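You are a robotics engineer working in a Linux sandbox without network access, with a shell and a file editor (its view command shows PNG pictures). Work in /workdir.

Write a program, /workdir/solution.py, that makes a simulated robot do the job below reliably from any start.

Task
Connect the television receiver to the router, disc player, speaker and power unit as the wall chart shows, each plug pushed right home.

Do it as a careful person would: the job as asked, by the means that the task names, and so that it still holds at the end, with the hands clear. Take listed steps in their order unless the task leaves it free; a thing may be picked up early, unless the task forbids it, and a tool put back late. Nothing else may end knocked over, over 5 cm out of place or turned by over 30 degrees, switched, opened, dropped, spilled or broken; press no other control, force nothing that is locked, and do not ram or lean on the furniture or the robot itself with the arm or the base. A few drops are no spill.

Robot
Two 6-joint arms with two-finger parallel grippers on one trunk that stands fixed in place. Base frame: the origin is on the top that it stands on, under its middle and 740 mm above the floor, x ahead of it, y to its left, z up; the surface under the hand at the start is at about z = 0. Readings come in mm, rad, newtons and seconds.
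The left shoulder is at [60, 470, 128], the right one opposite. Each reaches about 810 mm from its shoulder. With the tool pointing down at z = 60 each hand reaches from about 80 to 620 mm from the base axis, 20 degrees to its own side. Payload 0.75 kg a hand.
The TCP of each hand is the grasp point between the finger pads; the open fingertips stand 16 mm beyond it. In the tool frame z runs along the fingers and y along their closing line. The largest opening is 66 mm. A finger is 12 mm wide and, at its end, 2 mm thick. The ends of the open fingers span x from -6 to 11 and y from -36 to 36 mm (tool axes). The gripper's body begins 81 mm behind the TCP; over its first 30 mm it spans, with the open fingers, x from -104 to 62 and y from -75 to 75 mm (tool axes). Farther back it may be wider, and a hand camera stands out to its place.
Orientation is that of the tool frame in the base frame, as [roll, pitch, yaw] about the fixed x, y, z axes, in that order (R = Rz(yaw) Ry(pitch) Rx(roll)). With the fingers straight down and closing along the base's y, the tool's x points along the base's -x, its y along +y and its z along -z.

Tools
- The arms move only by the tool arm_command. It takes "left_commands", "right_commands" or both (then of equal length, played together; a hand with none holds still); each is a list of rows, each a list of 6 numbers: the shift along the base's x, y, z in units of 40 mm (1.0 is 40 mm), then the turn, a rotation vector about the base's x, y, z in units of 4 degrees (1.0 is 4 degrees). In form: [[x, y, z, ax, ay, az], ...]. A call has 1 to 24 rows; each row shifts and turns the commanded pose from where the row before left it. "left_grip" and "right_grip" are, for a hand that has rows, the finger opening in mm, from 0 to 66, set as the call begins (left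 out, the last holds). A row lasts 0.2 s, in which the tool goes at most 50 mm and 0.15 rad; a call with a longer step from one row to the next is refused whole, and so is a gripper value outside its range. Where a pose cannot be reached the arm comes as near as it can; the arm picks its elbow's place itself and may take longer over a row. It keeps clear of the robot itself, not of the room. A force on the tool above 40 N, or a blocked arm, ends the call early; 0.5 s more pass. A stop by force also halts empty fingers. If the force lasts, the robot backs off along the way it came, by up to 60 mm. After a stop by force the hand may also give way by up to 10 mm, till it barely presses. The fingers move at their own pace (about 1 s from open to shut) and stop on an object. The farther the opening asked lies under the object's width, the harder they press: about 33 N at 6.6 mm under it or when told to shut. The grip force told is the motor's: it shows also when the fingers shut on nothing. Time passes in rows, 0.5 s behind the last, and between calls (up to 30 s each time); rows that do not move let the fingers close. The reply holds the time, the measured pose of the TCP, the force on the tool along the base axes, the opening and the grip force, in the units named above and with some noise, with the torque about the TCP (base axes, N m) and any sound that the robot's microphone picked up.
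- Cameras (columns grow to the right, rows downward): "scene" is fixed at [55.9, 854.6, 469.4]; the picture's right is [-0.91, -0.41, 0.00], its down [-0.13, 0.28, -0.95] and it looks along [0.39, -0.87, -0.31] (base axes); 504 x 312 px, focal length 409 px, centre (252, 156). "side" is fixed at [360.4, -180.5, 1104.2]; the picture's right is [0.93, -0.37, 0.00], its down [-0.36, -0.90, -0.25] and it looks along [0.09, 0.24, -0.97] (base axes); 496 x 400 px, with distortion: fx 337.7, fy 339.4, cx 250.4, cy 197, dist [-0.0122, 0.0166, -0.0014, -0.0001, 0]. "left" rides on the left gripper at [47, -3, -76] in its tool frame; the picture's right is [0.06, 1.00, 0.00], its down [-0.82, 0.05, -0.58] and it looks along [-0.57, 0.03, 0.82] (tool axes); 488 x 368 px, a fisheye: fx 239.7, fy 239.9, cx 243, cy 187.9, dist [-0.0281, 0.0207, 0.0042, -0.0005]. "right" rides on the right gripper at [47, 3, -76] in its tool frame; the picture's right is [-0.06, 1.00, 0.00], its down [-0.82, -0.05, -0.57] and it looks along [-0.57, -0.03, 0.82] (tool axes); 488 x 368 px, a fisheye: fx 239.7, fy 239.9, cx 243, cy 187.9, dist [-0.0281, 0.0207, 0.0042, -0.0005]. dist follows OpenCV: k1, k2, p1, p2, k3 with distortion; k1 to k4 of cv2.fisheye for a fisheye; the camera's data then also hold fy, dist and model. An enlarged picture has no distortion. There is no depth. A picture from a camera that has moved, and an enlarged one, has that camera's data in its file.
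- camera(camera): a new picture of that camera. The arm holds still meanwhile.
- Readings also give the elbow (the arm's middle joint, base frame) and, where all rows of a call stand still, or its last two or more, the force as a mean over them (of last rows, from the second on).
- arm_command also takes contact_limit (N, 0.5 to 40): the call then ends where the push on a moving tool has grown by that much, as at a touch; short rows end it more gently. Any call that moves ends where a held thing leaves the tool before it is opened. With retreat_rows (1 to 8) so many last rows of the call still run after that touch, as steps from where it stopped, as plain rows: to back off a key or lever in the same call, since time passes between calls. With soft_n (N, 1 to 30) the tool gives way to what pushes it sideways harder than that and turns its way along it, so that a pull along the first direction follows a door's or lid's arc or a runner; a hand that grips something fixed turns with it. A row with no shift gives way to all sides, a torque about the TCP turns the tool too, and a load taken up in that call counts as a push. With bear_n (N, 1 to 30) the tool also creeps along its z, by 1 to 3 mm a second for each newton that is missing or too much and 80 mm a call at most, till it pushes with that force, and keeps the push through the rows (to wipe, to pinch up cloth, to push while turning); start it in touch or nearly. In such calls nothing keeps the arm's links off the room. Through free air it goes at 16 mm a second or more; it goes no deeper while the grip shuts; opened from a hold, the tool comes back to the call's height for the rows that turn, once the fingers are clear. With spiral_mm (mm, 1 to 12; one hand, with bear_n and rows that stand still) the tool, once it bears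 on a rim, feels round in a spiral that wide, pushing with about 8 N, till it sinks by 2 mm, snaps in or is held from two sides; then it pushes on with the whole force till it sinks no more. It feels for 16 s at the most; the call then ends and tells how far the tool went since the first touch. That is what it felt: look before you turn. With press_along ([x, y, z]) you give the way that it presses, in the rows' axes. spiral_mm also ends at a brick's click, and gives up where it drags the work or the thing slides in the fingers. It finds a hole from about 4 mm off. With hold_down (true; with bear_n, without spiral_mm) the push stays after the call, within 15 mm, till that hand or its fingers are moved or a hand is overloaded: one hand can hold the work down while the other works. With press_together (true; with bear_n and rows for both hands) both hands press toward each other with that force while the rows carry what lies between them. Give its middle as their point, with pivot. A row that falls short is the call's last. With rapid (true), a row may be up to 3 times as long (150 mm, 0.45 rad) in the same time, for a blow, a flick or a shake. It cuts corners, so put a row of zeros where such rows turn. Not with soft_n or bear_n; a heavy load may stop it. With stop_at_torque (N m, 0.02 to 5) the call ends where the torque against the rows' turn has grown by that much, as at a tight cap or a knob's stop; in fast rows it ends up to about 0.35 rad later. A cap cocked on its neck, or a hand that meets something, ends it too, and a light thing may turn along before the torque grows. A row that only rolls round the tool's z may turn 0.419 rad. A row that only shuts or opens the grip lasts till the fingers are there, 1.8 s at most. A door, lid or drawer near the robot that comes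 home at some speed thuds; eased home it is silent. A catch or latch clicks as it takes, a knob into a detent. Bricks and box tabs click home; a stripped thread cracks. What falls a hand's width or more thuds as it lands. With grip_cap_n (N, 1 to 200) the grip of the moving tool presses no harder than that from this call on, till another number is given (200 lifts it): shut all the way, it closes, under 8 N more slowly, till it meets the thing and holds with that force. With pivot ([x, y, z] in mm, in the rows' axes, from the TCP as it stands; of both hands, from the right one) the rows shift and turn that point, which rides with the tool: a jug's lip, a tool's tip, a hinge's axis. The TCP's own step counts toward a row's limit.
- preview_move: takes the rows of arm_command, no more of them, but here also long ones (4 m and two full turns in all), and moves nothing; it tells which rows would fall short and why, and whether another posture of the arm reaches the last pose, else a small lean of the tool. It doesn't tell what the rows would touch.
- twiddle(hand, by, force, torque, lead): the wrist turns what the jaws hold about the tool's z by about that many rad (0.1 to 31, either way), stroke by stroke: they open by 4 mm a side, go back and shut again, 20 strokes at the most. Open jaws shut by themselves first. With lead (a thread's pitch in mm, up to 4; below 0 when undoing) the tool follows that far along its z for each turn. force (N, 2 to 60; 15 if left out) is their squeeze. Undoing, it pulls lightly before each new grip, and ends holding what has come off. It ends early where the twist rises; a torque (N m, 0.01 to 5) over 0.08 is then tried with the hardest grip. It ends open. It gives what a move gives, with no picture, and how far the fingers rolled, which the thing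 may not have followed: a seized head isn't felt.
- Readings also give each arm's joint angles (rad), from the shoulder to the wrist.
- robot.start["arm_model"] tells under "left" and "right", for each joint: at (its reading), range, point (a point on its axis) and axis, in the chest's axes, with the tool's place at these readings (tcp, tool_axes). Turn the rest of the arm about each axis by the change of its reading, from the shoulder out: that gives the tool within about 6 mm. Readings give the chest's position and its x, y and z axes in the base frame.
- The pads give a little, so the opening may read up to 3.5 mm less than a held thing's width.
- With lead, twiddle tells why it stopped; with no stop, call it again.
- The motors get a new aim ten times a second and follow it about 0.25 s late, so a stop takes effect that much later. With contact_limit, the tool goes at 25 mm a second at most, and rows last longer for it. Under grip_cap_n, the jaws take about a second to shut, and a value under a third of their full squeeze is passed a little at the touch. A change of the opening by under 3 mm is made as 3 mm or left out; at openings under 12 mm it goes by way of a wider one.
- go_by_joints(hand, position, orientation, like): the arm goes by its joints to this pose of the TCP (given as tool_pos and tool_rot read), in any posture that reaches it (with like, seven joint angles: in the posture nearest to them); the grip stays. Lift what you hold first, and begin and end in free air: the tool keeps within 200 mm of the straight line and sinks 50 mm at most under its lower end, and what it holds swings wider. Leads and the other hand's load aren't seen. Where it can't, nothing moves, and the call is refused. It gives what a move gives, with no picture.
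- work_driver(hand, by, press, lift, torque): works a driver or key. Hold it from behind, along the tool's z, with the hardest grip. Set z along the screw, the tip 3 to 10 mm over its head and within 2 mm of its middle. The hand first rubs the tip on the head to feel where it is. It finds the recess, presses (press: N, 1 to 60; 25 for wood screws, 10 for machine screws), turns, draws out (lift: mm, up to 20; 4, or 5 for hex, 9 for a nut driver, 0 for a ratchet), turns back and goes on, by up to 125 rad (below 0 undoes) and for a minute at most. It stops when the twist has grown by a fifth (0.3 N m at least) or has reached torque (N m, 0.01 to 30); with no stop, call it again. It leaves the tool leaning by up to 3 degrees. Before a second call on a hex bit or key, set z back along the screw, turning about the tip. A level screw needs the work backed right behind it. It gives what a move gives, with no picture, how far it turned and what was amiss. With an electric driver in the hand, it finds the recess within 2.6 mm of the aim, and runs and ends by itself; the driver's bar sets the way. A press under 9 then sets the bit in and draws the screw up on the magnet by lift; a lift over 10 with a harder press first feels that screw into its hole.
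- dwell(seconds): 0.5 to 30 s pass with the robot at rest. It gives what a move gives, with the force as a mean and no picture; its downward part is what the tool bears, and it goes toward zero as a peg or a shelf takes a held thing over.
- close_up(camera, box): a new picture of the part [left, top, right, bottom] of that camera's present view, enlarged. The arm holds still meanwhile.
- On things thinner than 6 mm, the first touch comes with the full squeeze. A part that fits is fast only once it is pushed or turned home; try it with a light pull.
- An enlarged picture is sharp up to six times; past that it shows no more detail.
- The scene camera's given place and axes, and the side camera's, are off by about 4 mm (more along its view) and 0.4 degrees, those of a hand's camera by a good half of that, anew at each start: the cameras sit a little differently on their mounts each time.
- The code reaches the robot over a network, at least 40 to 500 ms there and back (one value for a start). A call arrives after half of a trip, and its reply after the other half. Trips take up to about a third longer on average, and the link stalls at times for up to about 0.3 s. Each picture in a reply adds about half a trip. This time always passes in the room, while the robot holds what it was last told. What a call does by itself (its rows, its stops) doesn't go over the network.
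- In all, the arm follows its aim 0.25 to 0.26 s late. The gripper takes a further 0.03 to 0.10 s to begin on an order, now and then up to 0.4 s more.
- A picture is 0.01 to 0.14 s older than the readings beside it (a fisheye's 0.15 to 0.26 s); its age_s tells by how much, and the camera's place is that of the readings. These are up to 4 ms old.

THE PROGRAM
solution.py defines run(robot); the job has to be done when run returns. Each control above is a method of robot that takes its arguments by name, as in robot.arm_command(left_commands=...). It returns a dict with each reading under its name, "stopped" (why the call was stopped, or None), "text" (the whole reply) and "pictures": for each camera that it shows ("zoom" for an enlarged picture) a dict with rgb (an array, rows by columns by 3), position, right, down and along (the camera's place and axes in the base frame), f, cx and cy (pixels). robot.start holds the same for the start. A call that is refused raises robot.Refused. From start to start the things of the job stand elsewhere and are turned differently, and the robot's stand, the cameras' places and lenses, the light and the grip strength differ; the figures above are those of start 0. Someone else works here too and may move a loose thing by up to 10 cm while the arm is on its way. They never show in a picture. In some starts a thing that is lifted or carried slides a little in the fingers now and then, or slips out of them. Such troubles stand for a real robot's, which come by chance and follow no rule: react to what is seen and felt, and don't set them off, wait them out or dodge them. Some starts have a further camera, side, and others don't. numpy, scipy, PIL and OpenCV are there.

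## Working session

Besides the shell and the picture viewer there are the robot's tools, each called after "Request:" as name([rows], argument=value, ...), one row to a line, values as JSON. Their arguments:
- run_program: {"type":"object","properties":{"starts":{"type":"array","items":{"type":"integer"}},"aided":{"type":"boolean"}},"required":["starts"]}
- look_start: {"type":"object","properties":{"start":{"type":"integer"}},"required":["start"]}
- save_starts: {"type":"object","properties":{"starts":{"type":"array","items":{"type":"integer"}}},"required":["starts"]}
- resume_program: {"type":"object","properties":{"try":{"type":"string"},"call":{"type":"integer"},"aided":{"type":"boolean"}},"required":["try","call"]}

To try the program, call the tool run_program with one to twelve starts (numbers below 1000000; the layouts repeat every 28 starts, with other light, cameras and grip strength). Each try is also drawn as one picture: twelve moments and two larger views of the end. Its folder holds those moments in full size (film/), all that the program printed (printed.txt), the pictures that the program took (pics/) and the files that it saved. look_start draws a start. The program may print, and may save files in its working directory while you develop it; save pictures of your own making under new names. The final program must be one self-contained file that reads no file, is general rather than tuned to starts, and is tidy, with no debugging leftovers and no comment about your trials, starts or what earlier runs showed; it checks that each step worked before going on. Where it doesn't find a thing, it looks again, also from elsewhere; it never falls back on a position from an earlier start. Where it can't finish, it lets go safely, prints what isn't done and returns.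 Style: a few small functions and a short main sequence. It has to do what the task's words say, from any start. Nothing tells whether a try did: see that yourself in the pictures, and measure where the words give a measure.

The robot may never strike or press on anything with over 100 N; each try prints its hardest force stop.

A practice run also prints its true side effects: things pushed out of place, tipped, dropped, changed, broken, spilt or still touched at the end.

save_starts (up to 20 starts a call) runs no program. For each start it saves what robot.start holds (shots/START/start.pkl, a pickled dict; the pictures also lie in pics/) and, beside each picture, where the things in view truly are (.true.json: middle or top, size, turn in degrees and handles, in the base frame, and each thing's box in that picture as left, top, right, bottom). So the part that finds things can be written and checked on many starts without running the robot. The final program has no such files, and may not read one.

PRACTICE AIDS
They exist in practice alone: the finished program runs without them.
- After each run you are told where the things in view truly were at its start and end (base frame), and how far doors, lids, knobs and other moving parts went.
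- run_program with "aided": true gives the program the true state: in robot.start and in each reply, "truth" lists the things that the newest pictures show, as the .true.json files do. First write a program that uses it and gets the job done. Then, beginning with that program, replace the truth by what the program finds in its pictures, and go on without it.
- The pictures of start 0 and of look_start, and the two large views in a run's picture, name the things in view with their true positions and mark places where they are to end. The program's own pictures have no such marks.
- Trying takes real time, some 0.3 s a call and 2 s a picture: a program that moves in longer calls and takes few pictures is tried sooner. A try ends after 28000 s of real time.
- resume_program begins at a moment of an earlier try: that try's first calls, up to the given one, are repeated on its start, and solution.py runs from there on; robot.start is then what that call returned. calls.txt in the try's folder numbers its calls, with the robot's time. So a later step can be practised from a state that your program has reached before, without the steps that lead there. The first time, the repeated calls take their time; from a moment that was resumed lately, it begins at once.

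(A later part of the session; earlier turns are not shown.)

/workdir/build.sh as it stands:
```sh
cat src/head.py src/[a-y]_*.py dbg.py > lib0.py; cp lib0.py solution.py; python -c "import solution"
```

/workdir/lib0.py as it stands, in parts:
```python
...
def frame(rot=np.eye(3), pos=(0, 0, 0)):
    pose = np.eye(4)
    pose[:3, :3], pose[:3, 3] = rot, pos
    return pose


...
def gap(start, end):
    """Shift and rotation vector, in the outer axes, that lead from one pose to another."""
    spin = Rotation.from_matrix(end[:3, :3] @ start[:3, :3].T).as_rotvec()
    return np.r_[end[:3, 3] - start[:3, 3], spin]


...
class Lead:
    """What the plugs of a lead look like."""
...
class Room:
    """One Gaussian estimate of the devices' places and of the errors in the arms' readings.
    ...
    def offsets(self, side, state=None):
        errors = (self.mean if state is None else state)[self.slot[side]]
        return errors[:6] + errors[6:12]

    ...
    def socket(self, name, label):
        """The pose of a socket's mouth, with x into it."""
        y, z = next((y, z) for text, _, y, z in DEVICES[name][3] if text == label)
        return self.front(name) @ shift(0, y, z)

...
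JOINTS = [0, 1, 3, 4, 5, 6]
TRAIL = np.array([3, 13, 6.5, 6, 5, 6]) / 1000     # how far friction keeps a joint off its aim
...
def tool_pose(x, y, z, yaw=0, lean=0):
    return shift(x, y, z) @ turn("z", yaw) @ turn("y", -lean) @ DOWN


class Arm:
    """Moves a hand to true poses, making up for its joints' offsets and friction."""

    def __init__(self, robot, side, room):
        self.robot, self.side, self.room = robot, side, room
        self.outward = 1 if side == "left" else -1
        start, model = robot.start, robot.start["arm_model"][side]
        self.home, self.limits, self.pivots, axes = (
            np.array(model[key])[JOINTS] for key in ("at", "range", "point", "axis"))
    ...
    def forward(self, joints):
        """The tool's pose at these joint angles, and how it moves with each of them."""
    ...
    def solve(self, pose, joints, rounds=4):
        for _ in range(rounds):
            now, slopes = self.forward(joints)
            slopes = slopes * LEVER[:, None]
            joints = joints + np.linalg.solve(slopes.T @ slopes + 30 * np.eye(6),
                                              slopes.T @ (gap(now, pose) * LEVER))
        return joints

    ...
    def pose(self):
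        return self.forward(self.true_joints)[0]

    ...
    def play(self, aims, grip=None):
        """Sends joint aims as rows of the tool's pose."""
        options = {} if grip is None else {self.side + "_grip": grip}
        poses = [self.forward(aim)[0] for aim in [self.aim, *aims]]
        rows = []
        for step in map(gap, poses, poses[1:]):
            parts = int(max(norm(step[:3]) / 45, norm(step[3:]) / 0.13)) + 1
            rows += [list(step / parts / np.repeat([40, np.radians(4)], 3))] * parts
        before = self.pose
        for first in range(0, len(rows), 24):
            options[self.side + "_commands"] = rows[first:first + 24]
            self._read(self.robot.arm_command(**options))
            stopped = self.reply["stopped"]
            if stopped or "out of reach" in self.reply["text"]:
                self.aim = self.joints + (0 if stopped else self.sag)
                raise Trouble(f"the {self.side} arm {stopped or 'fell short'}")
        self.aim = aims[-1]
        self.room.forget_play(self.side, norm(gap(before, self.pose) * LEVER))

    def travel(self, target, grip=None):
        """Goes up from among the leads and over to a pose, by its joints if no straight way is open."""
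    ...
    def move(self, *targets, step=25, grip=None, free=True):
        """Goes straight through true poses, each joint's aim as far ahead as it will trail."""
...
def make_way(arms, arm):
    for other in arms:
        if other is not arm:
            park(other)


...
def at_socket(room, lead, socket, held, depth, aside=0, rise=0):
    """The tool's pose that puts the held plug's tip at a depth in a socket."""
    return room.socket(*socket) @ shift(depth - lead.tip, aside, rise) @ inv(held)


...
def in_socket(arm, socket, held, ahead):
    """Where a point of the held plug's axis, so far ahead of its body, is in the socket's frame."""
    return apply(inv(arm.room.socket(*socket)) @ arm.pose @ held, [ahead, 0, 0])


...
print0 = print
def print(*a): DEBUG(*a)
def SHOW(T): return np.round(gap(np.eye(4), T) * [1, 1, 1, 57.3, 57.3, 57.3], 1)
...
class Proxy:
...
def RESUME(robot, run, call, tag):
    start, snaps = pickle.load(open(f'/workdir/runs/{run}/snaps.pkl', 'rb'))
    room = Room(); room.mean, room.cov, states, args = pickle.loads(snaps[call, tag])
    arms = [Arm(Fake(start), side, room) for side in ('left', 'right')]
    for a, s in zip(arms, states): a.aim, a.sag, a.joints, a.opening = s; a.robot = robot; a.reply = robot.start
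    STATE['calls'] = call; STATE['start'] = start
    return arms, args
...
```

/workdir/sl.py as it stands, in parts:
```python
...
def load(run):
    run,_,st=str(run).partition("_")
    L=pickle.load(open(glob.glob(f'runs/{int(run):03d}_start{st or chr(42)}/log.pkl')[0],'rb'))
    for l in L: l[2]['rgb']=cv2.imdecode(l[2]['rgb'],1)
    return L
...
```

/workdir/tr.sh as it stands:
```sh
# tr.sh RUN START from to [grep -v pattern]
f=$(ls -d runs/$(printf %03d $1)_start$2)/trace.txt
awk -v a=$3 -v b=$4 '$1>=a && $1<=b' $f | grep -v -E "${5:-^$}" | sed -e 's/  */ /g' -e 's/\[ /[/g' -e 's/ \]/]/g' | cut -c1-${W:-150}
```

```bash
cd /workdir; W=120 sh tr.sh 26 1 23 135 "spot\|gaps\|obs" | cut -c1-110
```

```text
 23 plug share 0.77 [-0.8 -0.2 -1. -0.8 1. -1.] | true-est [2.3 -0.9 0.8] yaw -1 tilt 90 vs 91 at [336.0, 355.
 23 PLAN video ('receiver', 'VIDEO IN') left [40] [364. 255.] 9
 26 plug share 0.75 [-1.9 -1.1 -0.6 0.4 -0. -0.4] | true-est [4.4 0.4 1.5] yaw -0 tilt 90 vs 91 at [351.0, 252
 26 gaps [[18, 18], [18, 18], [18, 18], [18, 18], [18, 18], [18, 18]] ahead [18 18]
 30 down [0.5 0.4 -0.3 0. -0.1 -0.4] [-3.2, 4.6, 1.6]
 31 gripped 18.7 good 
 34 obs left receiver score 0.48 support 974 [-0.6 -0.7 -0.5 -0.1 0.1 -0.2]
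 35 held share 0.63 [-1. -1.1 -0.2 -0. 0.6 -0.6] | true-est [3.3 0.4 1.3] yaw 0 tilt 90 vs 91 at [426.0, 52.0,
 38 held share 0.62 [-0.3 0.5 -0.3 0.1 0.2 0.1] | true-est [4.7 0.2 1.1] yaw 0 tilt 91 vs 90 at [462.0, 28.0, 
 39 obs left receiver score 1.00 support 312 [-0.5 -0.1 -0.5 -0.1 0.1 0.]
 40 creep [-3.1 1.6 -0.7]
 41 creep [-3.6 -0.9 0.1]
 42 creep [-2.5 0.1 0.9]
 43 creep [-3.3 0.4 -1.6]
 44 creep [-2.6 -0.7 1.]
 45 creep [-4. 1.2 -2.6]
 45 anchor 0.0 -0.0 [-13. 1.2 -2.6 0.2 -0. -0.]
 46 push 0 [-1. 0. 0.7] [-4.1, 6.3, 0.7] 
 47 push 0 [-0.3 -1.3 0.1] [-6.3, 8.4, 0.4] 
 48 push 3 [-0.1 -1.1 -0.] [-14.2, 12.9, 1.8] 
 49 push 6 [0.1 -1. -0.2] [-12.2, 7.0, 4.9] 
 50 push 9 [0.3 -0.6 -0.6] [-15.1, 2.9, 7.6] 
 54 obs left receiver score 0.68 support 1279 [-0.1 0. 0.2 -0.1 0. -0.]
 55 held share 0.62 [-0.4 0. -0.4 -0. 0. 0.2] | true-est [3.1 0.2 0.6] yaw 0 tilt 91 vs 90 at [424.0, 47.0, 10
 58 held share 0.62 [0.3 -0.5 0. -0.1 -0.1 0.1] | true-est [3.9 0.3 1.5] yaw 0 tilt 91 vs 90 at [462.0, 27.0, 
 59 obs left receiver score 1.00 support 312 [-0.3 -0.5 -0.4 -0.1 0.1 -0.1]
 60 creep [-3.5 1.4 -0.1]
 61 creep [-3.4 0.1 0.3]
 61 anchor 0.0 0.0 [-12.4 0.1 0.3 -0.1 0.1 -0.1]
 62 push 0 [-1.5 -0. -1.] [-4.1, 8.1, 0.2] 
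 63 push 0 [0. -1.5 -0.4] [-6.0, 8.4, 0.9] 
 64 push 0 [-0.4 -1.6 0.1] [-1.3, -1.2, -0.6] 
 65 push 3 [-0.2 -3.4 0.9] [-2.0, -5.9, -0.5] 
 66 push 6 [-0.1 -4.4 -0.7] [-9.6, 3.9, 2.8] 
 67 push 9 [-0. -2.4 0.5] [-10.5, 2.1, -5.6] 
 71 obs left receiver score 0.63 support 1279 [-0. 0.2 0.2 -0. 0.1 -0.]
 72 held share 0.63 [-0.4 0.5 0.2 -0. 0.1 0.1] | true-est [4. 0.4 1.] yaw 0 tilt 91 vs 91 at [424.0, 50.0, 106
 75 held share 0.62 [0.4 -0.1 -0.1 -0. -0.1 0.2] | true-est [4.1 0.3 1.4] yaw -0 tilt 91 vs 90 at [463.0, 29.0
 76 obs left receiver score 1.00 support 312 [-0.2 -0.3 -0.3 -0. 0.1 -0.]
 77 creep [-2.4 0.8 -1.]
 78 creep [-3.7 -0.2 -0.6]
 79 creep [-2.6 -0. 1.3]
 80 creep [-3.4 0.2 -0.]
 80 anchor 0.0 -0.0 [-12.4 0.1 -0. 0.1 -0.2 0.2]
 81 push 0 [-0.2 -3.4 -0.] [-2.3, 1.1, 1.6] 
 82 push 0 [-0.2 -3.2 -0.2] [-4.7, 6.6, 0.7] 
 83 push 3 [-0.2 -3.2 -0.4] [-10.6, 9.7, 1.8] 
 84 push 6 [-0.1 -2.9 -0.4] [-4.2, -4.9, -3.5] 
 85 push 9 [0. -2.8 -0.3] [-4.3, -7.8, -4.6] 
 88 places [0.03 0.03 0. 0.15 0. 0.16 0.04 0.04 0.04 0.01 0.09 0.01 0.09 0.06 0.06 0.05 0.03 0.08 0.02 0.08 0.
 93 trying again: the video plug doesn't go into the receiver
 95 obs left receiver score 0.69 support 1477 [0.4 -0. 0.6 -0.1 -0. -0.]
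 97 spot video 0.97 [358. 3.] -20
 97 spot video 0.95 [344. 302.] 60
 98 plug share 0.81 [-1.1 0.1 -1.4 1.7 -0.5 0.] | true-est [2.5 -0.6 1.6] yaw -0 tilt 89 vs 90 at [359.0, 3.0,
 99 plug share 0.66 [-1.2 1.2 -0.7 0.4 0.8 2.6] | true-est [1.3 -0.8 0.6] yaw -1 tilt 90 vs 91 at [344.0, 300.
 99 PLAN video ('receiver', 'VIDEO IN') left [40] [371. -2.] -20
 102 plug share 0.76 [-0.8 -1.7 0.8 -1.9 1.4 -0.4] | true-est [3.7 0.6 0.5] yaw 0 tilt 89 vs 91 at [359.0, 3.0
 102 gaps [[18, 18], [18, 18], [18, 18], [18, 18], [18, 18], [12.5, 18.0]] ahead [18 18]
 106 down [0.4 -0.7 -1.4 0.1 -0.1 0.5] [-3.7, 8.0, 2.6]
 107 gripped 18.7 good 
 110 obs left receiver score 0.63 support 1257 [-0.2 -0.2 -0. -0. 0. -0.]
 111 held share 0.65 [-1.4 -1.3 -0.1 0.4 0.8 -1.2] | true-est [3.7 0. 1.3] yaw -0 tilt 90 vs 91 at [423.0, 50.
 114 held share 0.63 [-0.1 0.1 -0. -0. 0. 0.2] | true-est [3.6 0.5 0.6] yaw 0 tilt 91 vs 90 at [462.0, 29.0, 4
 115 obs left receiver score 1.00 support 305 [-0. -0.2 -0.3 -0. 0.1 0.]
 116 creep [-2.5 0.8 0.5]
 117 creep [-3.2 1.1 -0.8]
 118 creep [-2.2 -0.5 -0.1]
 118 anchor -0.0 -0.0 [-11.2 -0.5 -0.1 -0. -0.1 -0.]
 119 push 0 [-1.4 -0.2 -0.9] [-4.9, 8.3, -0.5] 
 120 push 3 [0.5 0.1 -0.4] [-6.0, 4.7, 0.2] 
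 121 push 3 [1.4 -0.3 -0.4] [-9.5, 9.9, 1.0] 
 122 push 6 [1.9 -0.3 -0.4] [-13.5, 10.0, 0.7] 
 123 push 9 [2.3 0. -0.7] [-15.8, 10.0, 0.1] 
 125 held share 0.62 [-0.1 0.4 0.2 -0. -0. 0.] | true-est [3.9 0.2 1.2] yaw 0 tilt 91 vs 90 at [478.0, 28.0, 4
 125 anchor 0.1 -0.2 [-6.2 0.1 -0.2 0.1 0.1 0.1]
 126 push 0 [2.7 0.1 -0.4] [-8.9, 9.5, 2.7] 
 127 push 3 [2.8 0.1 -0.4] [-11.3, 9.8, 1.6] 
 128 push 6 [3.7 0.4 -0.5] [-15.4, 9.3, 4.2] 
 129 push 9 [4.5 0.3 -0.5] [-17.8, 9.1, 6.1] 
 130 push 12 [8.6 0.6 -0.4] [-16.4, 4.5, 2.5] SNAP
 134 obs left receiver score 0.71 support 1078 [0.3 0.1 0.2 -0.1 0. -0.]
 135 plug share 0.75 [-0.4 0. 0. -0.5 0.2 0.1] | true-est [4.2 0.3 0.9] yaw 0 tilt 91 vs 90 at [484.0, 28.0, 4
 135 standing out 0.41060998491985856
```

```bash
cd /workdir; cat ehead.py; cat e1.py | head -30; sed -n 30,42p runs/026_start1/calls.txt | cut -c1-150; python - <<'E'
import pickle
s,sn=pickle.load(open('/workdir/runs/026_start1/snaps.pkl','rb')); print(list(sn))
E
```

```text
class Fake:
    def __init__(s, start): s.start = start
def attach(robot, start, side):
    arm = Arm(Fake(pickle.load(open(f'/workdir/shots/{start}/start.pkl','rb'))), side, Room())
    arm.robot = Proxy(robot); arm._read(robot.start); arm.aim = arm.joints
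    return arm
def plugtruth(arm, name):
    r = arm.robot.camera(camera=arm.side)
    t = max((t for t in STATE['truth'] if t['name'] == name + ' plug'), key=lambda t: -norm(t['centre'] - arm.pose[:3, 3]))
    return t['centre'], t['yaw'], t['tilt']
def state(arm): return f"{arm.pose[:3,3].round(1)} {np.degrees(Rotation.from_matrix(arm.pose[:3,:3]).as_euler('xyz')).round(1)} F {arm.reply[arm.side+'_ft_force']} T {arm.reply[arm.side+'_wrist_torque']} {'SNAP'*arm.heard('snap')}"
def run(robot):
    arm = attach(robot, 0, 'right')
    print0(state(arm), np.degrees(arm.joints))
    v = View(pickle.load(open('/workdir/shots/0/start.pkl','rb'))['pictures']['scene'])
    u, w = v.project(apply(inv(v.pose), arm.pose[:3, 3] + [-40, 0, 30]))
    r = robot.close_up(camera='scene', box=[int(u - 45), int(w - 35), int(u + 45), int(w + 35)])
    r2 = robot.camera(camera='right')
    ims = [cv2.resize((255 * (p['rgb'][:, :, ::-1] / 255.) ** .6).astype(np.uint8), (600, 460)) for p in (r['pictures']['zoom'], r2['pictures']['right'])]
    cv2.imwrite('look.png', np.hstack(ims))
30 66.4 s arm_command
31 68.8 s arm_command
32 71.8 s arm_command
33 75.3 s arm_command
34 75.6 s close_up
35 76.6 s close_up
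36 79.3 s arm_command
37 81.5 s arm_command
38 81.7 s close_up
39 82.1 s close_up
40 84.5 s arm_command
41 86.7 s arm_command
42 88.8 s arm_command
[(18, 'connect'), (45, 'push'), (61, 'push'), (80, 'push'), (93, 'connect'), (118, 'push'), (125, 'push'), (135, 'connect'), (158, 'push'), (168, 'push'), (178, 'connect'), (201, 'push'), (214, 'connect'), (237, 'push'), (246, 'push'), (257, 'connect'), (282, 'push'), (309, 'push'), (323, 'connect'), (345, 'push'), (355, 'push'), (365, 'connect'), (383, 'connect'), (408, 'push'), (419, 'push'), (429, 'connect'), (452, 'push'), (460, 'push')]
```

```bash
cd /workdir; cat > e1.py <<'E'
def run(robot):
    robot = Proxy(robot)
    arms, (name, socket, held) = RESUME(robot, '026_start1', 45, 'push')
    arm, lead = arms[0], Lead(name); room = arm.room
    way = room.socket(*socket)[:3, 0]
    T = lambda d: at_socket(room, lead, socket, held, d)
    arm.move(T(-30))
    def show(tag): print0(tag, 'lag', ((arm.aim - arm.joints) * 1000).round(1), 'tip', in_socket(arm, socket, held, lead.tip).round(1))
    q = arm.solve(T(-20), arm.true_joints); rate = arm.solve(T(-19), q) - q
    print0('rate', rate * 1000, 'sag', arm.sag * 1000)
    print0((arm.forward(q)[1][:3]).round(0))
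    sense = np.sign(rate); aim = q - room.offsets('left') + arm.sag + sense * TRAIL
    start = aim - 5 * rate - sense * (2 * TRAIL + 0.004)
    for k in range(5):
        arm.play([start, start] + [start + p * (aim - start) for p in (0.4, 0.7, 0.9, 1, 1)]); show('A')
    for k in range(1, 8):
        arm.play([aim + 1.5 * k * rate] * 2); show('B')
    for k in range(4):
        arm.play([start, start] + [start + p * (aim - start) for p in np.r_[0.3, 0.5, 0.6, np.linspace(0.68, 1, 9), 1]]); show('slow')
    for k in range(1, 3):
        arm.play([arm.aim + 0.5 * j * rate for j in range(1, 11)]); show('ramp')
    for k in range(3):
        arm.play([start, start, aim, aim]); show('fast')
    mid = aim - sense * TRAIL
    for k in range(3):
        arm.play([mid + sense * TRAIL * a * (-1) ** j for j, a in enumerate(np.linspace(2.5, 0.3, 16))] + [mid]); show('dither')
E
cat lib0.py e1.py > solution.py
```

```text
(no output)
```

Request:
resume_program(try="026_start1", call=45)

```text
start 1: the program ran to its end; ended at 154 s after 25 calls; force stops 0; side effects: video lead b is still touched; picture: runs/028_start1/film.png
truly, at the start (base frame, mm): network lead middle [256.0, 151.0, 3.0]; network plug middle [374.0, 199.0, 7.0], turned -92.0 degrees; network plug middle [370.0, 95.0, 7.0], turned -92.0 degrees; video lead middle [230.0, 287.0, 3.0]; video plug middle [336.0, 355.0, 6.0], turned -82.0 degrees; video plug middle [351.0, 252.0, 6.0], turned -82.0 degrees; audio lead middle [315.0, -164.0, 3.0]; audio plug middle [441.0, -186.0, 6.0], turned -124.0 degrees; audio plug middle [383.0, -272.0, 6.0], turned -124.0 degrees; power lead middle [316.0, -16.0, 3.0]; power plug middle [432.0, 33.0, 7.0], turned -92.0 degrees; power plug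 middle [429.0, -72.0, 7.0], turned -92.0 degrees; speaker middle [574.0, -192.0, 85.0], turned -90.0 degrees; disc player middle [574.0, 238.0, 43.0], turned -90.0 degrees; router middle [574.0, 362.0, 80.0], turned -90.0 degrees; receiver middle [574.0, 5.0, 45.0], turned -90.0 degrees
truly, at the end (base frame, mm): network lead middle [256.0, 151.0, 3.0]; network plug middle [374.0, 199.0, 7.0], turned -92.0 degrees; network plug middle [370.0, 95.0, 7.0], turned -92.0 degrees; video lead middle [328.0, 132.0, 14.0]; video plug middle [344.0, 320.0, 6.0], turned -13.0 degrees; video plug middle [456.0, 26.0, 42.0], turned -89.0 degrees; audio lead middle [315.0, -164.0, 3.0]; audio plug middle [441.0, -186.0, 6.0], turned -124.0 degrees; audio plug middle [383.0, -272.0, 6.0], turned -124.0 degrees; power lead middle [316.0, -16.0, 3.0]; power plug middle [432.0, 33.0, 7.0], turned -92.0 degrees; power plug middle [429.0, -72.0, 7.0], turned -92.0 degrees; receiver middle [574.0, 5.0, 45.0], turned -90.0 degrees; disc player middle [574.0, 238.0, 43.0], turned -90.0 degrees; speaker middle [574.0, -192.0, 85.0], turned -90.0 degrees; power unit middle [530.0, -284.0, 45.0], turned -90.0 degrees
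rate [-1.71  1.65 -3.06  0.89 -0.16 -2.62] sag [ -3.19  -5.39 -27.17  11.64   9.7  -10.86]
[[-442.  -36. -133. -119.  -13.    0.]
 [-384.   63.  235.  -14.  199.    0.]
 [  -0. -574. -340. -106.  -11.    0.]]
A lag [ -4.9  13.3 -39.8  25.1  11.8 -26.7] tip [-19.    0.2   2.3]
A lag [ -4.1  10.8 -34.3  18.4  10.2 -21.1] tip [-18.9  -0.4   1.8]
A lag [ -2.1  11.3 -33.3  15.8  10.3 -11.1] tip [-18.2  -0.1   2.1]
A lag [ -3.2  11.4 -33.4  19.8   9.4 -12.8] tip [-18.2  -0.2   2.7]
A lag [ -5.4   7.  -26.9  21.9   4.4 -16.1] tip [-18.2  -1.2   2.6]
B lag [ -5.6   8.4 -31.1  23.2   6.1 -18.6] tip [-17.1  -0.7   2.2]
B lag [ -5.4   8.  -29.2  21.9   7.3 -15.3] tip [-15.5  -1.4   2.4]
B lag [ -6.5   9.9 -33.3  23.3   7.2 -18.3] tip [-14.8  -0.9   2.2]
B lag [ -7.3   8.  -29.1  21.8   5.9 -16.7] tip [-13.3  -1.8   2.4]
B lag [ -6.    7.7 -28.8  21.7   5.2 -17.1] tip [-11.2  -1.1   2.3]
B lag [ -6.1   8.2 -29.2  21.6   5.  -17.1] tip [-9.8 -1.   2.4]
B lag [ -4.4   9.7 -32.   21.9   6.9 -16.8] tip [-7.8 -0.1  2.4]
slow lag [ -5.2  10.8 -32.   19.4   8.8 -14.4] tip [-19.   -1.2   2.7]
slow lag [ -5.    9.4 -29.5  16.4   8.  -14.2] tip [-19.   -1.5   2.4]
slow lag [ -6.2   4.2 -21.2  18.2   0.7 -17.5] tip [-18.5  -1.9   2.4]
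slow lag [ -6.2   4.9 -18.3   9.6  -0.7  -5.8] tip [-19.1  -2.6   2.7]
ramp lag [ -6.1   3.8 -19.3  10.    1.7  -8. ] tip [-14.2  -2.7   1.8]
ramp lag [ -3.5   1.3 -15.1   8.1   2.3  -5.5] tip [-7.8 -2.5  1.6]
fast lag [ -0.2   0.4 -11.9   7.5   3.8  -1.2] tip [-16.   -2.4   2.1]
fast lag [ -2.7   1.3 -19.9  12.6   1.5 -10.1] tip [-17.6  -0.9   0.3]
fast lag [ -6.   -0.3 -11.6  14.3  -4.   -9.9] tip [-17.8  -2.9   2.5]
dither lag [ -2.7 -19.2  -2.5   6.5  -5.5  -7.5] tip [-17.9  -1.5  -0.4]
dither lag [ -1.7 -19.3  -1.5   5.4  -2.2  -4.1] tip [-17.5  -2.1  -0.2]
dither lag [ -3.2 -16.8 -12.2   7.1   3.7  -9.3] tip [-19.2  -1.6  -2.2]
```

```bash
cd /workdir; cat > e1.py <<'E'
def run(robot):
    robot = Proxy(robot)
    arms, (name, socket, held) = RESUME(robot, '026_start1', 45, 'push')
    arm, lead = arms[0], Lead(name); room = arm.room
    T = lambda d: at_socket(room, lead, socket, held, d)
    arm.move(T(-50))
    q = arm.solve(T(-40), arm.true_joints); rate = arm.solve(T(-39), q) - q
    sense = np.sign(rate); aim = q - room.offsets('left') + arm.sag + sense * TRAIL
    start = aim - 15 * rate - sense * (2 * TRAIL + 0.01)
    def show(tag):
        raw = np.array(arm.reply['left_joint angles'])
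        print0(tag, 'raw', ((raw[JOINTS] - aim) * 1000).round(0), raw[2], 'solved-raw', ((arm.joints - raw[JOINTS]) * 1000).round(0), 'gap', SHOW(inv(arm.forward(aim)[0]) @ arm.forward(arm.joints)[0]))
    def ref(tag): arm.play([start, start, (start + aim) / 2, aim, aim]); show(tag)
    for k in range(5): ref('ref')
    for k in range(3):
        for j in range(4): arm.play([aim + (start - aim) * p for p in np.linspace(0, 1, 24) ] ); arm.play([aim])
        ref('small back, big forth')
    for k in range(3):
        for j in range(4): arm.play([start]); arm.play([aim + (start - aim) * p for p in np.linspace(1, 0, 24) ] )
        ref('big back, small forth')
    for k in range(3):
        for j in range(8): arm.play([aim])
        ref('still')
    print0(arm.reply['text'])
E
cat lib0.py e1.py > solution.py
```

```text
(no output)
```

Request:
resume_program(try="026_start1", call=45)

```text
start 1: the program ran to its end; ended at 302 s after 87 calls; force stops 0; side effects: video lead b is still touched; picture: runs/029_start1/film.png
truly, at the start (base frame, mm): network lead middle [256.0, 151.0, 3.0]; network plug middle [374.0, 199.0, 7.0], turned -92.0 degrees; network plug middle [370.0, 95.0, 7.0], turned -92.0 degrees; video lead middle [230.0, 287.0, 3.0]; video plug middle [336.0, 355.0, 6.0], turned -82.0 degrees; video plug middle [351.0, 252.0, 6.0], turned -82.0 degrees; audio lead middle [315.0, -164.0, 3.0]; audio plug middle [441.0, -186.0, 6.0], turned -124.0 degrees; audio plug middle [383.0, -272.0, 6.0], turned -124.0 degrees; power lead middle [316.0, -16.0, 3.0]; power plug middle [432.0, 33.0, 7.0], turned -92.0 degrees; power plug middle [429.0, -72.0, 7.0], turned -92.0 degrees; speaker middle [574.0, -192.0, 85.0], turned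 -90.0 degrees; disc player middle [574.0, 238.0, 43.0], turned -90.0 degrees; router middle [574.0, 362.0, 80.0], turned -90.0 degrees; receiver middle [574.0, 5.0, 45.0], turned -90.0 degrees
truly, at the end (base frame, mm): network lead middle [256.0, 151.0, 3.0]; network plug middle [374.0, 199.0, 7.0], turned -92.0 degrees; network plug middle [370.0, 95.0, 7.0], turned -92.0 degrees; video lead middle [314.0, 131.0, 15.0]; video plug middle [344.0, 313.0, 6.0], turned -18.0 degrees; video plug middle [438.0, 28.0, 47.0], turned -89.0 degrees; audio lead middle [315.0, -164.0, 3.0]; audio plug middle [441.0, -186.0, 6.0], turned -124.0 degrees; audio plug middle [383.0, -272.0, 6.0], turned -124.0 degrees; power lead middle [316.0, -16.0, 3.0]; power plug middle [432.0, 33.0, 7.0], turned -92.0 degrees; power plug middle [429.0, -72.0, 7.0], turned -92.0 degrees; receiver middle [574.0, 5.0, 45.0], turned -90.0 degrees; disc player middle [574.0, 238.0, 43.0], turned -90.0 degrees; speaker middle [574.0, -192.0, 85.0], turned -90.0 degrees; power unit middle [530.0, -284.0, 45.0], turned -90.0 degrees
f raw [  0. -14.  37. -18.  -8.  16.] 0.0 solved-raw [ 1.  1.  1. -0. -1.  2.] gap [ 4.3  6.4  0.7 -0.5 -0.2  0.5]
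ref raw [  0.  -9.  28. -13.  -6.  12.] 0.0 solved-raw [ 2.  1.  2. -1. -1.  2.] gap [ 4.3  4.9  1.2 -0.4 -0.1  0.5]
ref raw [  0.  -9.  30. -16.  -5.  16.] 0.0 solved-raw [ 1. -0.  1. -1. -2. -0.] gap [ 3.8  5.5  1.3 -0.5 -0.2  0.5]
ref raw [ -1.  -9.  25. -11.  -5.   5.] 0.0 solved-raw [-0.  2. -1. -0.  2.  1.] gap [ 2.4  5.3  1.5 -0.6 -0.1  0.6]
ref raw [  4.  -7.  30. -23.  -6.  21.] 0.0 solved-raw [ 0. -1.  1. -1. -1.  0.] gap [ 4.3  4.5  1.  -0.5 -0.5  0.6]
small back, big forth raw [-12.  -3.  20.  -2. -13. -14.] 0.0 solved-raw [ 1.  1. -0. -2. -1. -1.] gap [ 0.8  6.   5.4 -0.3  0.2  1.1]
small back, big forth raw [-14.   5.   7.   1. -13. -25.] 0.0 solved-raw [ 1.  1.  1. -0. -1.  1.] gap [ 0.4  4.3  7.4 -0.2  0.3  1.3]
small back, big forth raw [-22.  12.  -1.   3. -19. -37.] 0.0 solved-raw [ 0.  1. -2.  1.  1. -1.] gap [-2.8  4.8 11.1 -0.2  0.3  1.5]
big back, small forth raw [-15.   4.  13.  -6. -19. -16.] 0.0 solved-raw [ 1. -1.  1.  0. -2. -0.] gap [-0.4  5.1  7.9 -0.1  0.1  1.1]
big back, small forth raw [ -8.  -2.  20.  -9. -17.  -5.] 0.0 solved-raw [-1.  0.  0.  1. -1.  0.] gap [ 1.1  4.7  5.2 -0.1  0.   0.8]
big back, small forth raw [  2. -14.  35. -18. -12.  17.] 0.0 solved-raw [ 0.  0.  1. -1.  0.  1.] gap [ 3.7  4.9 -0.1 -0.2 -0.3  0.5]
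still raw [  0.  -9.  23. -11.  -3.   7.] 0.0 solved-raw [-0.  1.  1.  0. -2. -1.] gap [ 2.6  4.6  0.8 -0.4 -0.1  0.6]
still raw [  4.  -9.  27. -21.  -5.  17.] 0.0 solved-raw [-1.  1. -1. -0.  0.  1.] gap [ 3.   3.9  0.4 -0.4 -0.5  0.5]
still raw [  2.  -9.  27. -11.  -3.   9.] 0.0 solved-raw [ 1.  0. -1. -1. -1.  1.] gap [ 4.   4.1  0.1 -0.4 -0.1  0.6]
t: 302.3
left_tool_pos: [428.7, 29.5, 58.0]
left_tool_rot: [-3.122, 0.698, -3.133]
left_ft_force: [-5.0, 9.2, 1.1]
left_wrist_torque: [0.15, -0.04, 0.1]
left_opening: 18.7
left_grasp_force: 33.7
left_joint angles: [1.068, 0.635, 0.0, 1.36, -0.775, 0.918, 1.484]
left_elbow: [169.1, 272.0, 334.1]
right_tool_pos: [272.6, -325.6, 263.8]
right_tool_rot: [3.1, 0.03, -3.109]
right_ft_force: [-0.6, -0.3, 0.2]
right_wrist_torque: [0.01, 0.0, 0.0]
right_opening: 65.9
right_grasp_force: 0.0
right_joint angles: [0.581, -0.361, 0.0, 1.82, 0.021, 1.637, 0.548]
right_elbow: [18.0, -498.1, 430.0]
left joints allow a turn about the tool's z of: [4.538, -1.571]
chest position: [0.1, 0.0, 128.2]
chest axes: [[1.0, 0.0, 0.0], [0.0, 1.0, 0.0], [0.0, 0.0, 1.0]]
```

```bash
cd /workdir; cat > e1.py <<'E'
def run(robot):
    def go(rows): return robot.arm_command(right_commands=[list(r) + [0] * (6 - len(r)) for r in rows])
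    for name, back, forth in (('0.03', [[-0.03]] * 20, [[0.6]]), ('0.034', [[-0.034]] * 20, [[0.68]]), ('0.0304', [[-0.0304]] * 20, [[0.608]]),
                              ('0.03+still', [[-0.03]] * 20 + [[0]] * 3, [[0.6]]), ('0.3', [[-0.3]] * 2, [[0.6]]), ('0.004', [[-0.004]] * 20 + [[-0.52]], [[0.6]]),
                              ('rot', [[-0.6]] + [[0, 0, 0, 0, 0, 0.034]] * 20, [[0.6, 0, 0, 0, 0, -0.68]])):
        out = []
        for k in range(5):
            go(back); r = go(forth); out.append([r['right_tool_pos'][0], r['right_tool_rot'][2] % 6.283 * 1000])
        print0(name, np.array(out).T.round(1).tolist())
E
cat lib0.py e1.py > solution.py
```

```text
(no output)
```

Request:
run_program(starts=[1])

```text
start 1: the program ran to its end; ended at 188 s after 70 calls; force stops 0; side effects: none; picture: runs/030_start1/film.png
truly, at the start (base frame, mm): network lead middle [256.0, 151.0, 3.0]; network plug middle [374.0, 199.0, 7.0], turned -92.0 degrees; network plug middle [370.0, 95.0, 7.0], turned -92.0 degrees; video lead middle [230.0, 287.0, 3.0]; video plug middle [336.0, 355.0, 6.0], turned -82.0 degrees; video plug middle [351.0, 252.0, 6.0], turned -82.0 degrees; audio lead middle [315.0, -164.0, 3.0]; audio plug middle [441.0, -186.0, 6.0], turned -124.0 degrees; audio plug middle [383.0, -272.0, 6.0], turned -124.0 degrees; power lead middle [316.0, -16.0, 3.0]; power plug middle [432.0, 33.0, 7.0], turned -92.0 degrees; power plug middle [429.0, -72.0, 7.0], turned -92.0 degrees; speaker middle [574.0, -192.0, 85.0], turned -90.0 degrees; disc player middle [574.0, 238.0, 43.0], turned -90.0 degrees; router middle [574.0, 362.0, 80.0], turned -90.0 degrees; receiver middle [574.0, 5.0, 45.0], turned -90.0 degrees
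truly, at the end (base frame, mm): network lead middle [256.0, 151.0, 3.0]; network plug middle [374.0, 199.0, 7.0], turned -92.0 degrees; network plug middle [370.0, 95.0, 7.0], turned -92.0 degrees; video lead middle [230.0, 287.0, 3.0]; video plug middle [336.0, 355.0, 6.0], turned -82.0 degrees; video plug middle [351.0, 252.0, 6.0], turned -82.0 degrees; audio lead middle [315.0, -164.0, 3.0]; audio plug middle [441.0, -186.0, 6.0], turned -124.0 degrees; audio plug middle [383.0, -272.0, 6.0], turned -124.0 degrees; power lead middle [316.0, -16.0, 3.0]; power plug middle [432.0, 33.0, 7.0], turned -92.0 degrees; power plug middle [429.0, -72.0, 7.0], turned -92.0 degrees; disc player middle [574.0, 238.0, 43.0], turned -90.0 degrees; speaker middle [574.0, -192.0, 85.0], turned -90.0 degrees; router middle [574.0, 362.0, 80.0], turned -90.0 degrees; receiver middle [574.0, 5.0, 45.0], turned -90.0 degrees
0.03 [[344.4, 344.8, 344.1, 342.7, 344.5], [3144.0, 3143.0, 3143.0, 3141.0, 3143.0]]
0.034 [[342.4, 341.8, 341.8, 341.4, 338.7], [3142.0, 3142.0, 3142.0, 3142.0, 3143.0]]
0.0304 [[339.1, 340.1, 341.3, 341.4, 340.8], [3143.0, 3142.0, 3143.0, 3141.0, 3142.0]]
0.03+still [[341.6, 341.0, 341.1, 341.3, 341.5], [3142.0, 3143.0, 3143.0, 3143.0, 3142.0]]
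0.3 [[341.6, 342.5, 342.8, 342.0, 341.1], [3142.0, 3141.0, 3143.0, 3142.0, 3142.0]]
0.004 [[340.1, 340.8, 338.8, 338.3, 337.2], [3141.0, 3142.0, 3141.0, 3141.0, 3143.0]]
rot [[338.2, 337.3, 336.7, 338.4, 337.6], [3150.0, 3150.0, 3150.0, 3152.0, 3154.0]]
```

```bash
cd /workdir; cat > e1.py <<'E'
def run(robot):
    def go(rows): return robot.arm_command(right_commands=[list(r) + [0] * (6 - len(r)) for r in rows])
    def rep(n, v): return [list(-np.array(v, float) / n)] * n, [v]
    tests = [('24', *rep(24, [1.2])), ('23', *rep(23, [1.2])), ('0+23', [[0]] + rep(23, [1.2])[0], [[1.2]]), ('23 small', *rep(23, [0.6])), ('23 tiny', *rep(23, [0.4])),
             ('19 xz', *rep(19, [0.54, 0, -0.37])), ('20 xz rot', *rep(20, [0.54, 0, -0.37, 0.3, 0.3, 0.3]))]
    for name, back, forth in tests:
        out = []
        for k in range(7):
            go(back); r = go(forth); out.append([r['right_tool_pos'][0], r['right_tool_rot'][2] % 6.283 * 1000 - 3141])
        print0(name, np.array(out).T.round(1).tolist())
E
cat lib0.py e1.py > solution.py
```

```text
(no output)
```

Request:
run_program(starts=[1])

```text
start 1: the program ran to its end; ended at 304 s after 98 calls; force stops 0; side effects: none; picture: runs/031_start1/film.png
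truly, at the start (base frame, mm): network lead middle [256.0, 151.0, 3.0]; network plug middle [374.0, 199.0, 7.0], turned -92.0 degrees; network plug middle [370.0, 95.0, 7.0], turned -92.0 degrees; video lead middle [230.0, 287.0, 3.0]; video plug middle [336.0, 355.0, 6.0], turned -82.0 degrees; video plug middle [351.0, 252.0, 6.0], turned -82.0 degrees; audio lead middle [315.0, -164.0, 3.0]; audio plug middle [441.0, -186.0, 6.0], turned -124.0 degrees; audio plug middle [383.0, -272.0, 6.0], turned -124.0 degrees; power lead middle [316.0, -16.0, 3.0]; power plug middle [432.0, 33.0, 7.0], turned -92.0 degrees; power plug middle [429.0, -72.0, 7.0], turned -92.0 degrees; speaker middle [574.0, -192.0, 85.0], turned -90.0 degrees; disc player middle [574.0, 238.0, 43.0], turned -90.0 degrees; router middle [574.0, 362.0, 80.0], turned -90.0 degrees; receiver middle [574.0, 5.0, 45.0], turned -90.0 degrees
truly, at the end (base frame, mm): network lead middle [256.0, 151.0, 3.0]; network plug middle [374.0, 199.0, 7.0], turned -92.0 degrees; network plug middle [370.0, 95.0, 7.0], turned -92.0 degrees; video lead middle [230.0, 287.0, 3.0]; video plug middle [336.0, 355.0, 6.0], turned -82.0 degrees; video plug middle [351.0, 252.0, 6.0], turned -82.0 degrees; audio lead middle [315.0, -164.0, 3.0]; audio plug middle [441.0, -186.0, 6.0], turned -124.0 degrees; audio plug middle [383.0, -272.0, 6.0], turned -124.0 degrees; power lead middle [316.0, -16.0, 3.0]; power plug middle [432.0, 33.0, 7.0], turned -92.0 degrees; power plug middle [429.0, -72.0, 7.0], turned -92.0 degrees; speaker middle [574.0, -192.0, 85.0], turned -90.0 degrees; disc player middle [574.0, 238.0, 43.0], turned -90.0 degrees; router middle [574.0, 362.0, 80.0], turned -90.0 degrees; receiver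 middle [574.0, 5.0, 45.0], turned -90.0 degrees
24 [[346.1, 346.2, 345.4, 343.8, 345.8, 344.3, 343.7], [-2.0, -3.0, -3.0, -3.0, -3.0, -1.0, -1.0]]
23 [[344.5, 344.9, 342.1, 341.7, 342.7, 344.5, 343.8], [-3.0, -3.0, -3.0, -1.0, -3.0, -3.0, -3.0]]
0+23 [[341.3, 343.4, 341.9, 342.1, 340.5, 341.9, 340.6], [-1.0, -3.0, -3.0, -1.0, -3.0, -3.0, -3.0]]
23 small [[341.5, 342.6, 342.8, 342.7, 343.9, 346.0, 346.6], [0.0, 0.0, 0.0, 0.0, 2.0, 2.0, 1.0]]
23 tiny [[346.7, 346.4, 346.7, 346.2, 345.8, 345.7, 345.0], [2.0, 2.0, 2.0, 2.0, 2.0, 2.0, 2.0]]
19 xz [[345.1, 346.7, 347.7, 347.1, 350.5, 350.7, 351.5], [2.0, 2.0, 2.0, 2.0, 2.0, 2.0, 2.0]]
20 xz rot [[350.8, 350.7, 349.2, 350.2, 348.9, 348.4, 348.7], [-1.0, -1.0, -3.0, 0.0, 0.0, -1.0, -5.0]]
```

```bash
cd /workdir; python - <<'E'
p='src/f_arm.py'; s=open(p).read()
s=s.replace("""        poses = [self.forward(aim)[0] for aim in [self.aim, *aims]]
""","""        poses = [on_grid(self.forward(aim)[0]) for aim in [self.aim, *aims]]
""")
s=s.replace("""class Arm:""",'''def on_grid(pose):
    """The pose rounded as the robot rounds its commands, so that short rows add up exactly."""
    angles = Rotation.from_matrix(pose[:3, :3]).as_euler("xyz").round(4)
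    return frame(Rotation.from_euler("xyz", angles).as_matrix(), pose[:3, 3].round(1))


class Arm:''')
open(p,'w').write(s)
E
sh build.sh; cat > e1.py <<'E'
def run(robot):
    room = Room(); arms = [Arm(robot, s, room) for s in ('left', 'right')]
    for arm, y in ((arms[0], 25), (arms[1], -197)):
        make_way(arms, arm)
        T = lambda d: tool_pose(420 + d, y, 90, 0, 40)
        arm.travel(T(-20))
        q = lambda d: arm.solve(T(d), arm.true_joints)
        sense = np.sign(q(1) - q(0)); print0(arm.side, (q(1) - q(0)) * 1000)
        A = lambda d: q(d) + arm.sag + sense * TRAIL
        for name, parts in (('step', [1, 1]), ('step', [1, 1]), ('ramp', [0.25, 0.5, 0.75, 1]), ('ramp', [0.25, 0.5, 0.75, 1]), ('over', [1.5, 1]), ('over', [1.5, 1])):
            arm.play([A(-12) - sense * (2 * TRAIL + 0.004)] * 2 + [A(-10), A(-6), A(-3), A(-2), A(-2)])
            out = []
            for d in range(0, 24, 2):
                arm.play([A(d - 2 + 2 * p) for p in parts]); out.append(gap(T(d), arm.pose)[:3])
            out = np.array(out); print0(name, 'sd', out.std(0), 'y', ' '.join(f'{v:.1f}' for v in out[:, 1]), '| z', ' '.join(f'{v:.1f}' for v in out[:, 2]))
E
cat lib0.py e1.py > solution.py
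```

```text
(no output)
```

Request:
run_program(starts=[1])

```text
start 1: the program ran to its end; ended at 229 s after 160 calls; force stops 0; side effects: none; picture: runs/032_start1/film.png
truly, at the start (base frame, mm): network lead middle [256.0, 151.0, 3.0]; network plug middle [374.0, 199.0, 7.0], turned -92.0 degrees; network plug middle [370.0, 95.0, 7.0], turned -92.0 degrees; video lead middle [230.0, 287.0, 3.0]; video plug middle [336.0, 355.0, 6.0], turned -82.0 degrees; video plug middle [351.0, 252.0, 6.0], turned -82.0 degrees; audio lead middle [315.0, -164.0, 3.0]; audio plug middle [441.0, -186.0, 6.0], turned -124.0 degrees; audio plug middle [383.0, -272.0, 6.0], turned -124.0 degrees; power lead middle [316.0, -16.0, 3.0]; power plug middle [432.0, 33.0, 7.0], turned -92.0 degrees; power plug middle [429.0, -72.0, 7.0], turned -92.0 degrees; speaker middle [574.0, -192.0, 85.0], turned -90.0 degrees; disc player middle [574.0, 238.0, 43.0], turned -90.0 degrees; router middle [574.0, 362.0, 80.0], turned -90.0 degrees; receiver middle [574.0, 5.0, 45.0], turned -90.0 degrees
truly, at the end (base frame, mm): network lead middle [256.0, 151.0, 3.0]; network plug middle [374.0, 199.0, 7.0], turned -92.0 degrees; network plug middle [370.0, 95.0, 7.0], turned -92.0 degrees; video lead middle [230.0, 287.0, 3.0]; video plug middle [336.0, 355.0, 6.0], turned -82.0 degrees; video plug middle [351.0, 252.0, 6.0], turned -82.0 degrees; audio lead middle [315.0, -164.0, 3.0]; audio plug middle [441.0, -186.0, 6.0], turned -124.0 degrees; audio plug middle [383.0, -272.0, 6.0], turned -124.0 degrees; power lead middle [316.0, -16.0, 3.0]; power plug middle [432.0, 33.0, 7.0], turned -92.0 degrees; power plug middle [429.0, -72.0, 7.0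], turned -92.0 degrees; power unit middle [530.0, -284.0, 45.0], turned -90.0 degrees; speaker middle [574.0, -192.0, 85.0], turned -90.0 degrees; receiver middle [574.0, 5.0, 45.0], turned -90.0 degrees; copper-ended battery middle [295.0, 475.0, 13.0], turned -90.0 degrees
left [-1.77  1.59 -2.83  0.72 -0.21 -2.44]
step sd [0.4  0.39 0.72] y 2.4 2.9 2.5 3.0 2.4 2.6 2.5 2.4 3.1 3.5 2.4 3.4 | z -0.1 -0.1 -0.1 -0.6 -1.2 -1.3 -1.8 -1.9 -2.1 -1.9 -1.1 -1.6
step sd [0.47 0.58 0.27] y 2.1 3.0 2.5 3.1 2.4 2.6 3.0 1.6 1.7 2.0 2.8 1.3 | z -1.4 -1.2 -1.3 -1.5 -1.8 -2.0 -1.3 -1.9 -1.4 -1.6 -2.0 -1.5
ramp sd [0.41 0.57 0.43] y 1.8 2.0 1.2 2.0 1.8 1.0 1.3 0.6 1.0 0.4 0.3 1.0 | z -1.0 -1.0 -1.3 -1.9 -0.9 -2.1 -1.8 -0.9 -1.4 -1.4 -1.1 -0.7
ramp sd [0.3  0.51 0.62] y 1.3 1.9 2.3 2.8 1.1 1.5 1.9 1.7 2.5 2.3 1.2 2.0 | z -0.0 -1.1 -1.5 -1.0 -1.0 -1.1 -0.7 -2.0 -1.5 -0.8 -1.6 -2.5
over sd [0.43 0.35 0.38] y 2.1 2.0 1.8 2.2 2.2 1.4 1.2 1.4 1.5 1.7 1.9 2.3 | z -0.7 -1.1 -1.0 -1.1 -1.5 -1.8 -1.8 -1.0 -1.3 -1.7 -1.9 -1.6
over sd [0.42 0.65 0.69] y -0.3 1.1 0.8 2.0 1.4 1.4 1.7 1.1 1.4 0.9 2.2 2.0 | z -0.2 -0.4 -0.7 -0.6 -0.3 -2.0 -1.8 -2.1 -1.6 -0.7 -1.0 -1.9
right [-2.13  1.79 -2.6   0.93 -0.86 -2.75]
step sd [0.24 0.48 0.51] y -0.4 0.2 -0.4 -0.7 -0.0 0.2 0.1 1.2 0.0 -0.1 -0.4 -0.6 | z -1.1 -1.7 -1.9 -1.3 -2.0 -2.2 -2.1 -1.4 -1.6 -1.9 -2.3 -3.1
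step sd [0.47 0.35 0.47] y 0.1 0.0 -0.5 -0.1 0.4 -0.3 0.0 -0.1 0.2 0.0 -0.3 -1.0 | z -1.3 -1.7 -1.8 -2.1 -2.5 -2.0 -2.3 -2.1 -2.3 -3.0 -2.9 -2.5
ramp sd [0.28 0.34 0.49] y 0.5 0.3 0.7 0.3 0.7 -0.1 0.0 0.3 0.3 -0.1 -0.4 0.7 | z -2.0 -1.8 -2.4 -2.3 -1.4 -2.3 -2.0 -1.6 -2.7 -3.2 -2.7 -2.0
ramp sd [0.5  0.5  0.39] y 0.0 -0.5 0.4 -0.1 0.6 -0.3 0.4 -0.1 -0.1 0.3 1.5 0.0 | z -2.0 -2.3 -2.6 -1.6 -2.4 -2.1 -1.8 -2.0 -2.7 -2.8 -2.4 -2.9
over sd [0.38 0.4  0.52] y -0.1 0.4 0.2 -0.3 0.2 -0.2 0.4 -0.5 -0.2 0.8 0.3 0.8 | z -1.9 -1.5 -1.6 -1.7 -2.1 -2.1 -2.4 -1.5 -2.9 -2.6 -3.1 -1.8
over sd [0.45 0.27 0.54] y 0.0 0.2 -0.1 -0.1 -0.1 -0.3 -0.4 0.3 0.2 -0.3 -0.7 -0.0 | z -1.6 -1.9 -2.2 -2.2 -1.5 -1.8 -1.9 -2.3 -2.7 -2.3 -3.1 -3.3
```

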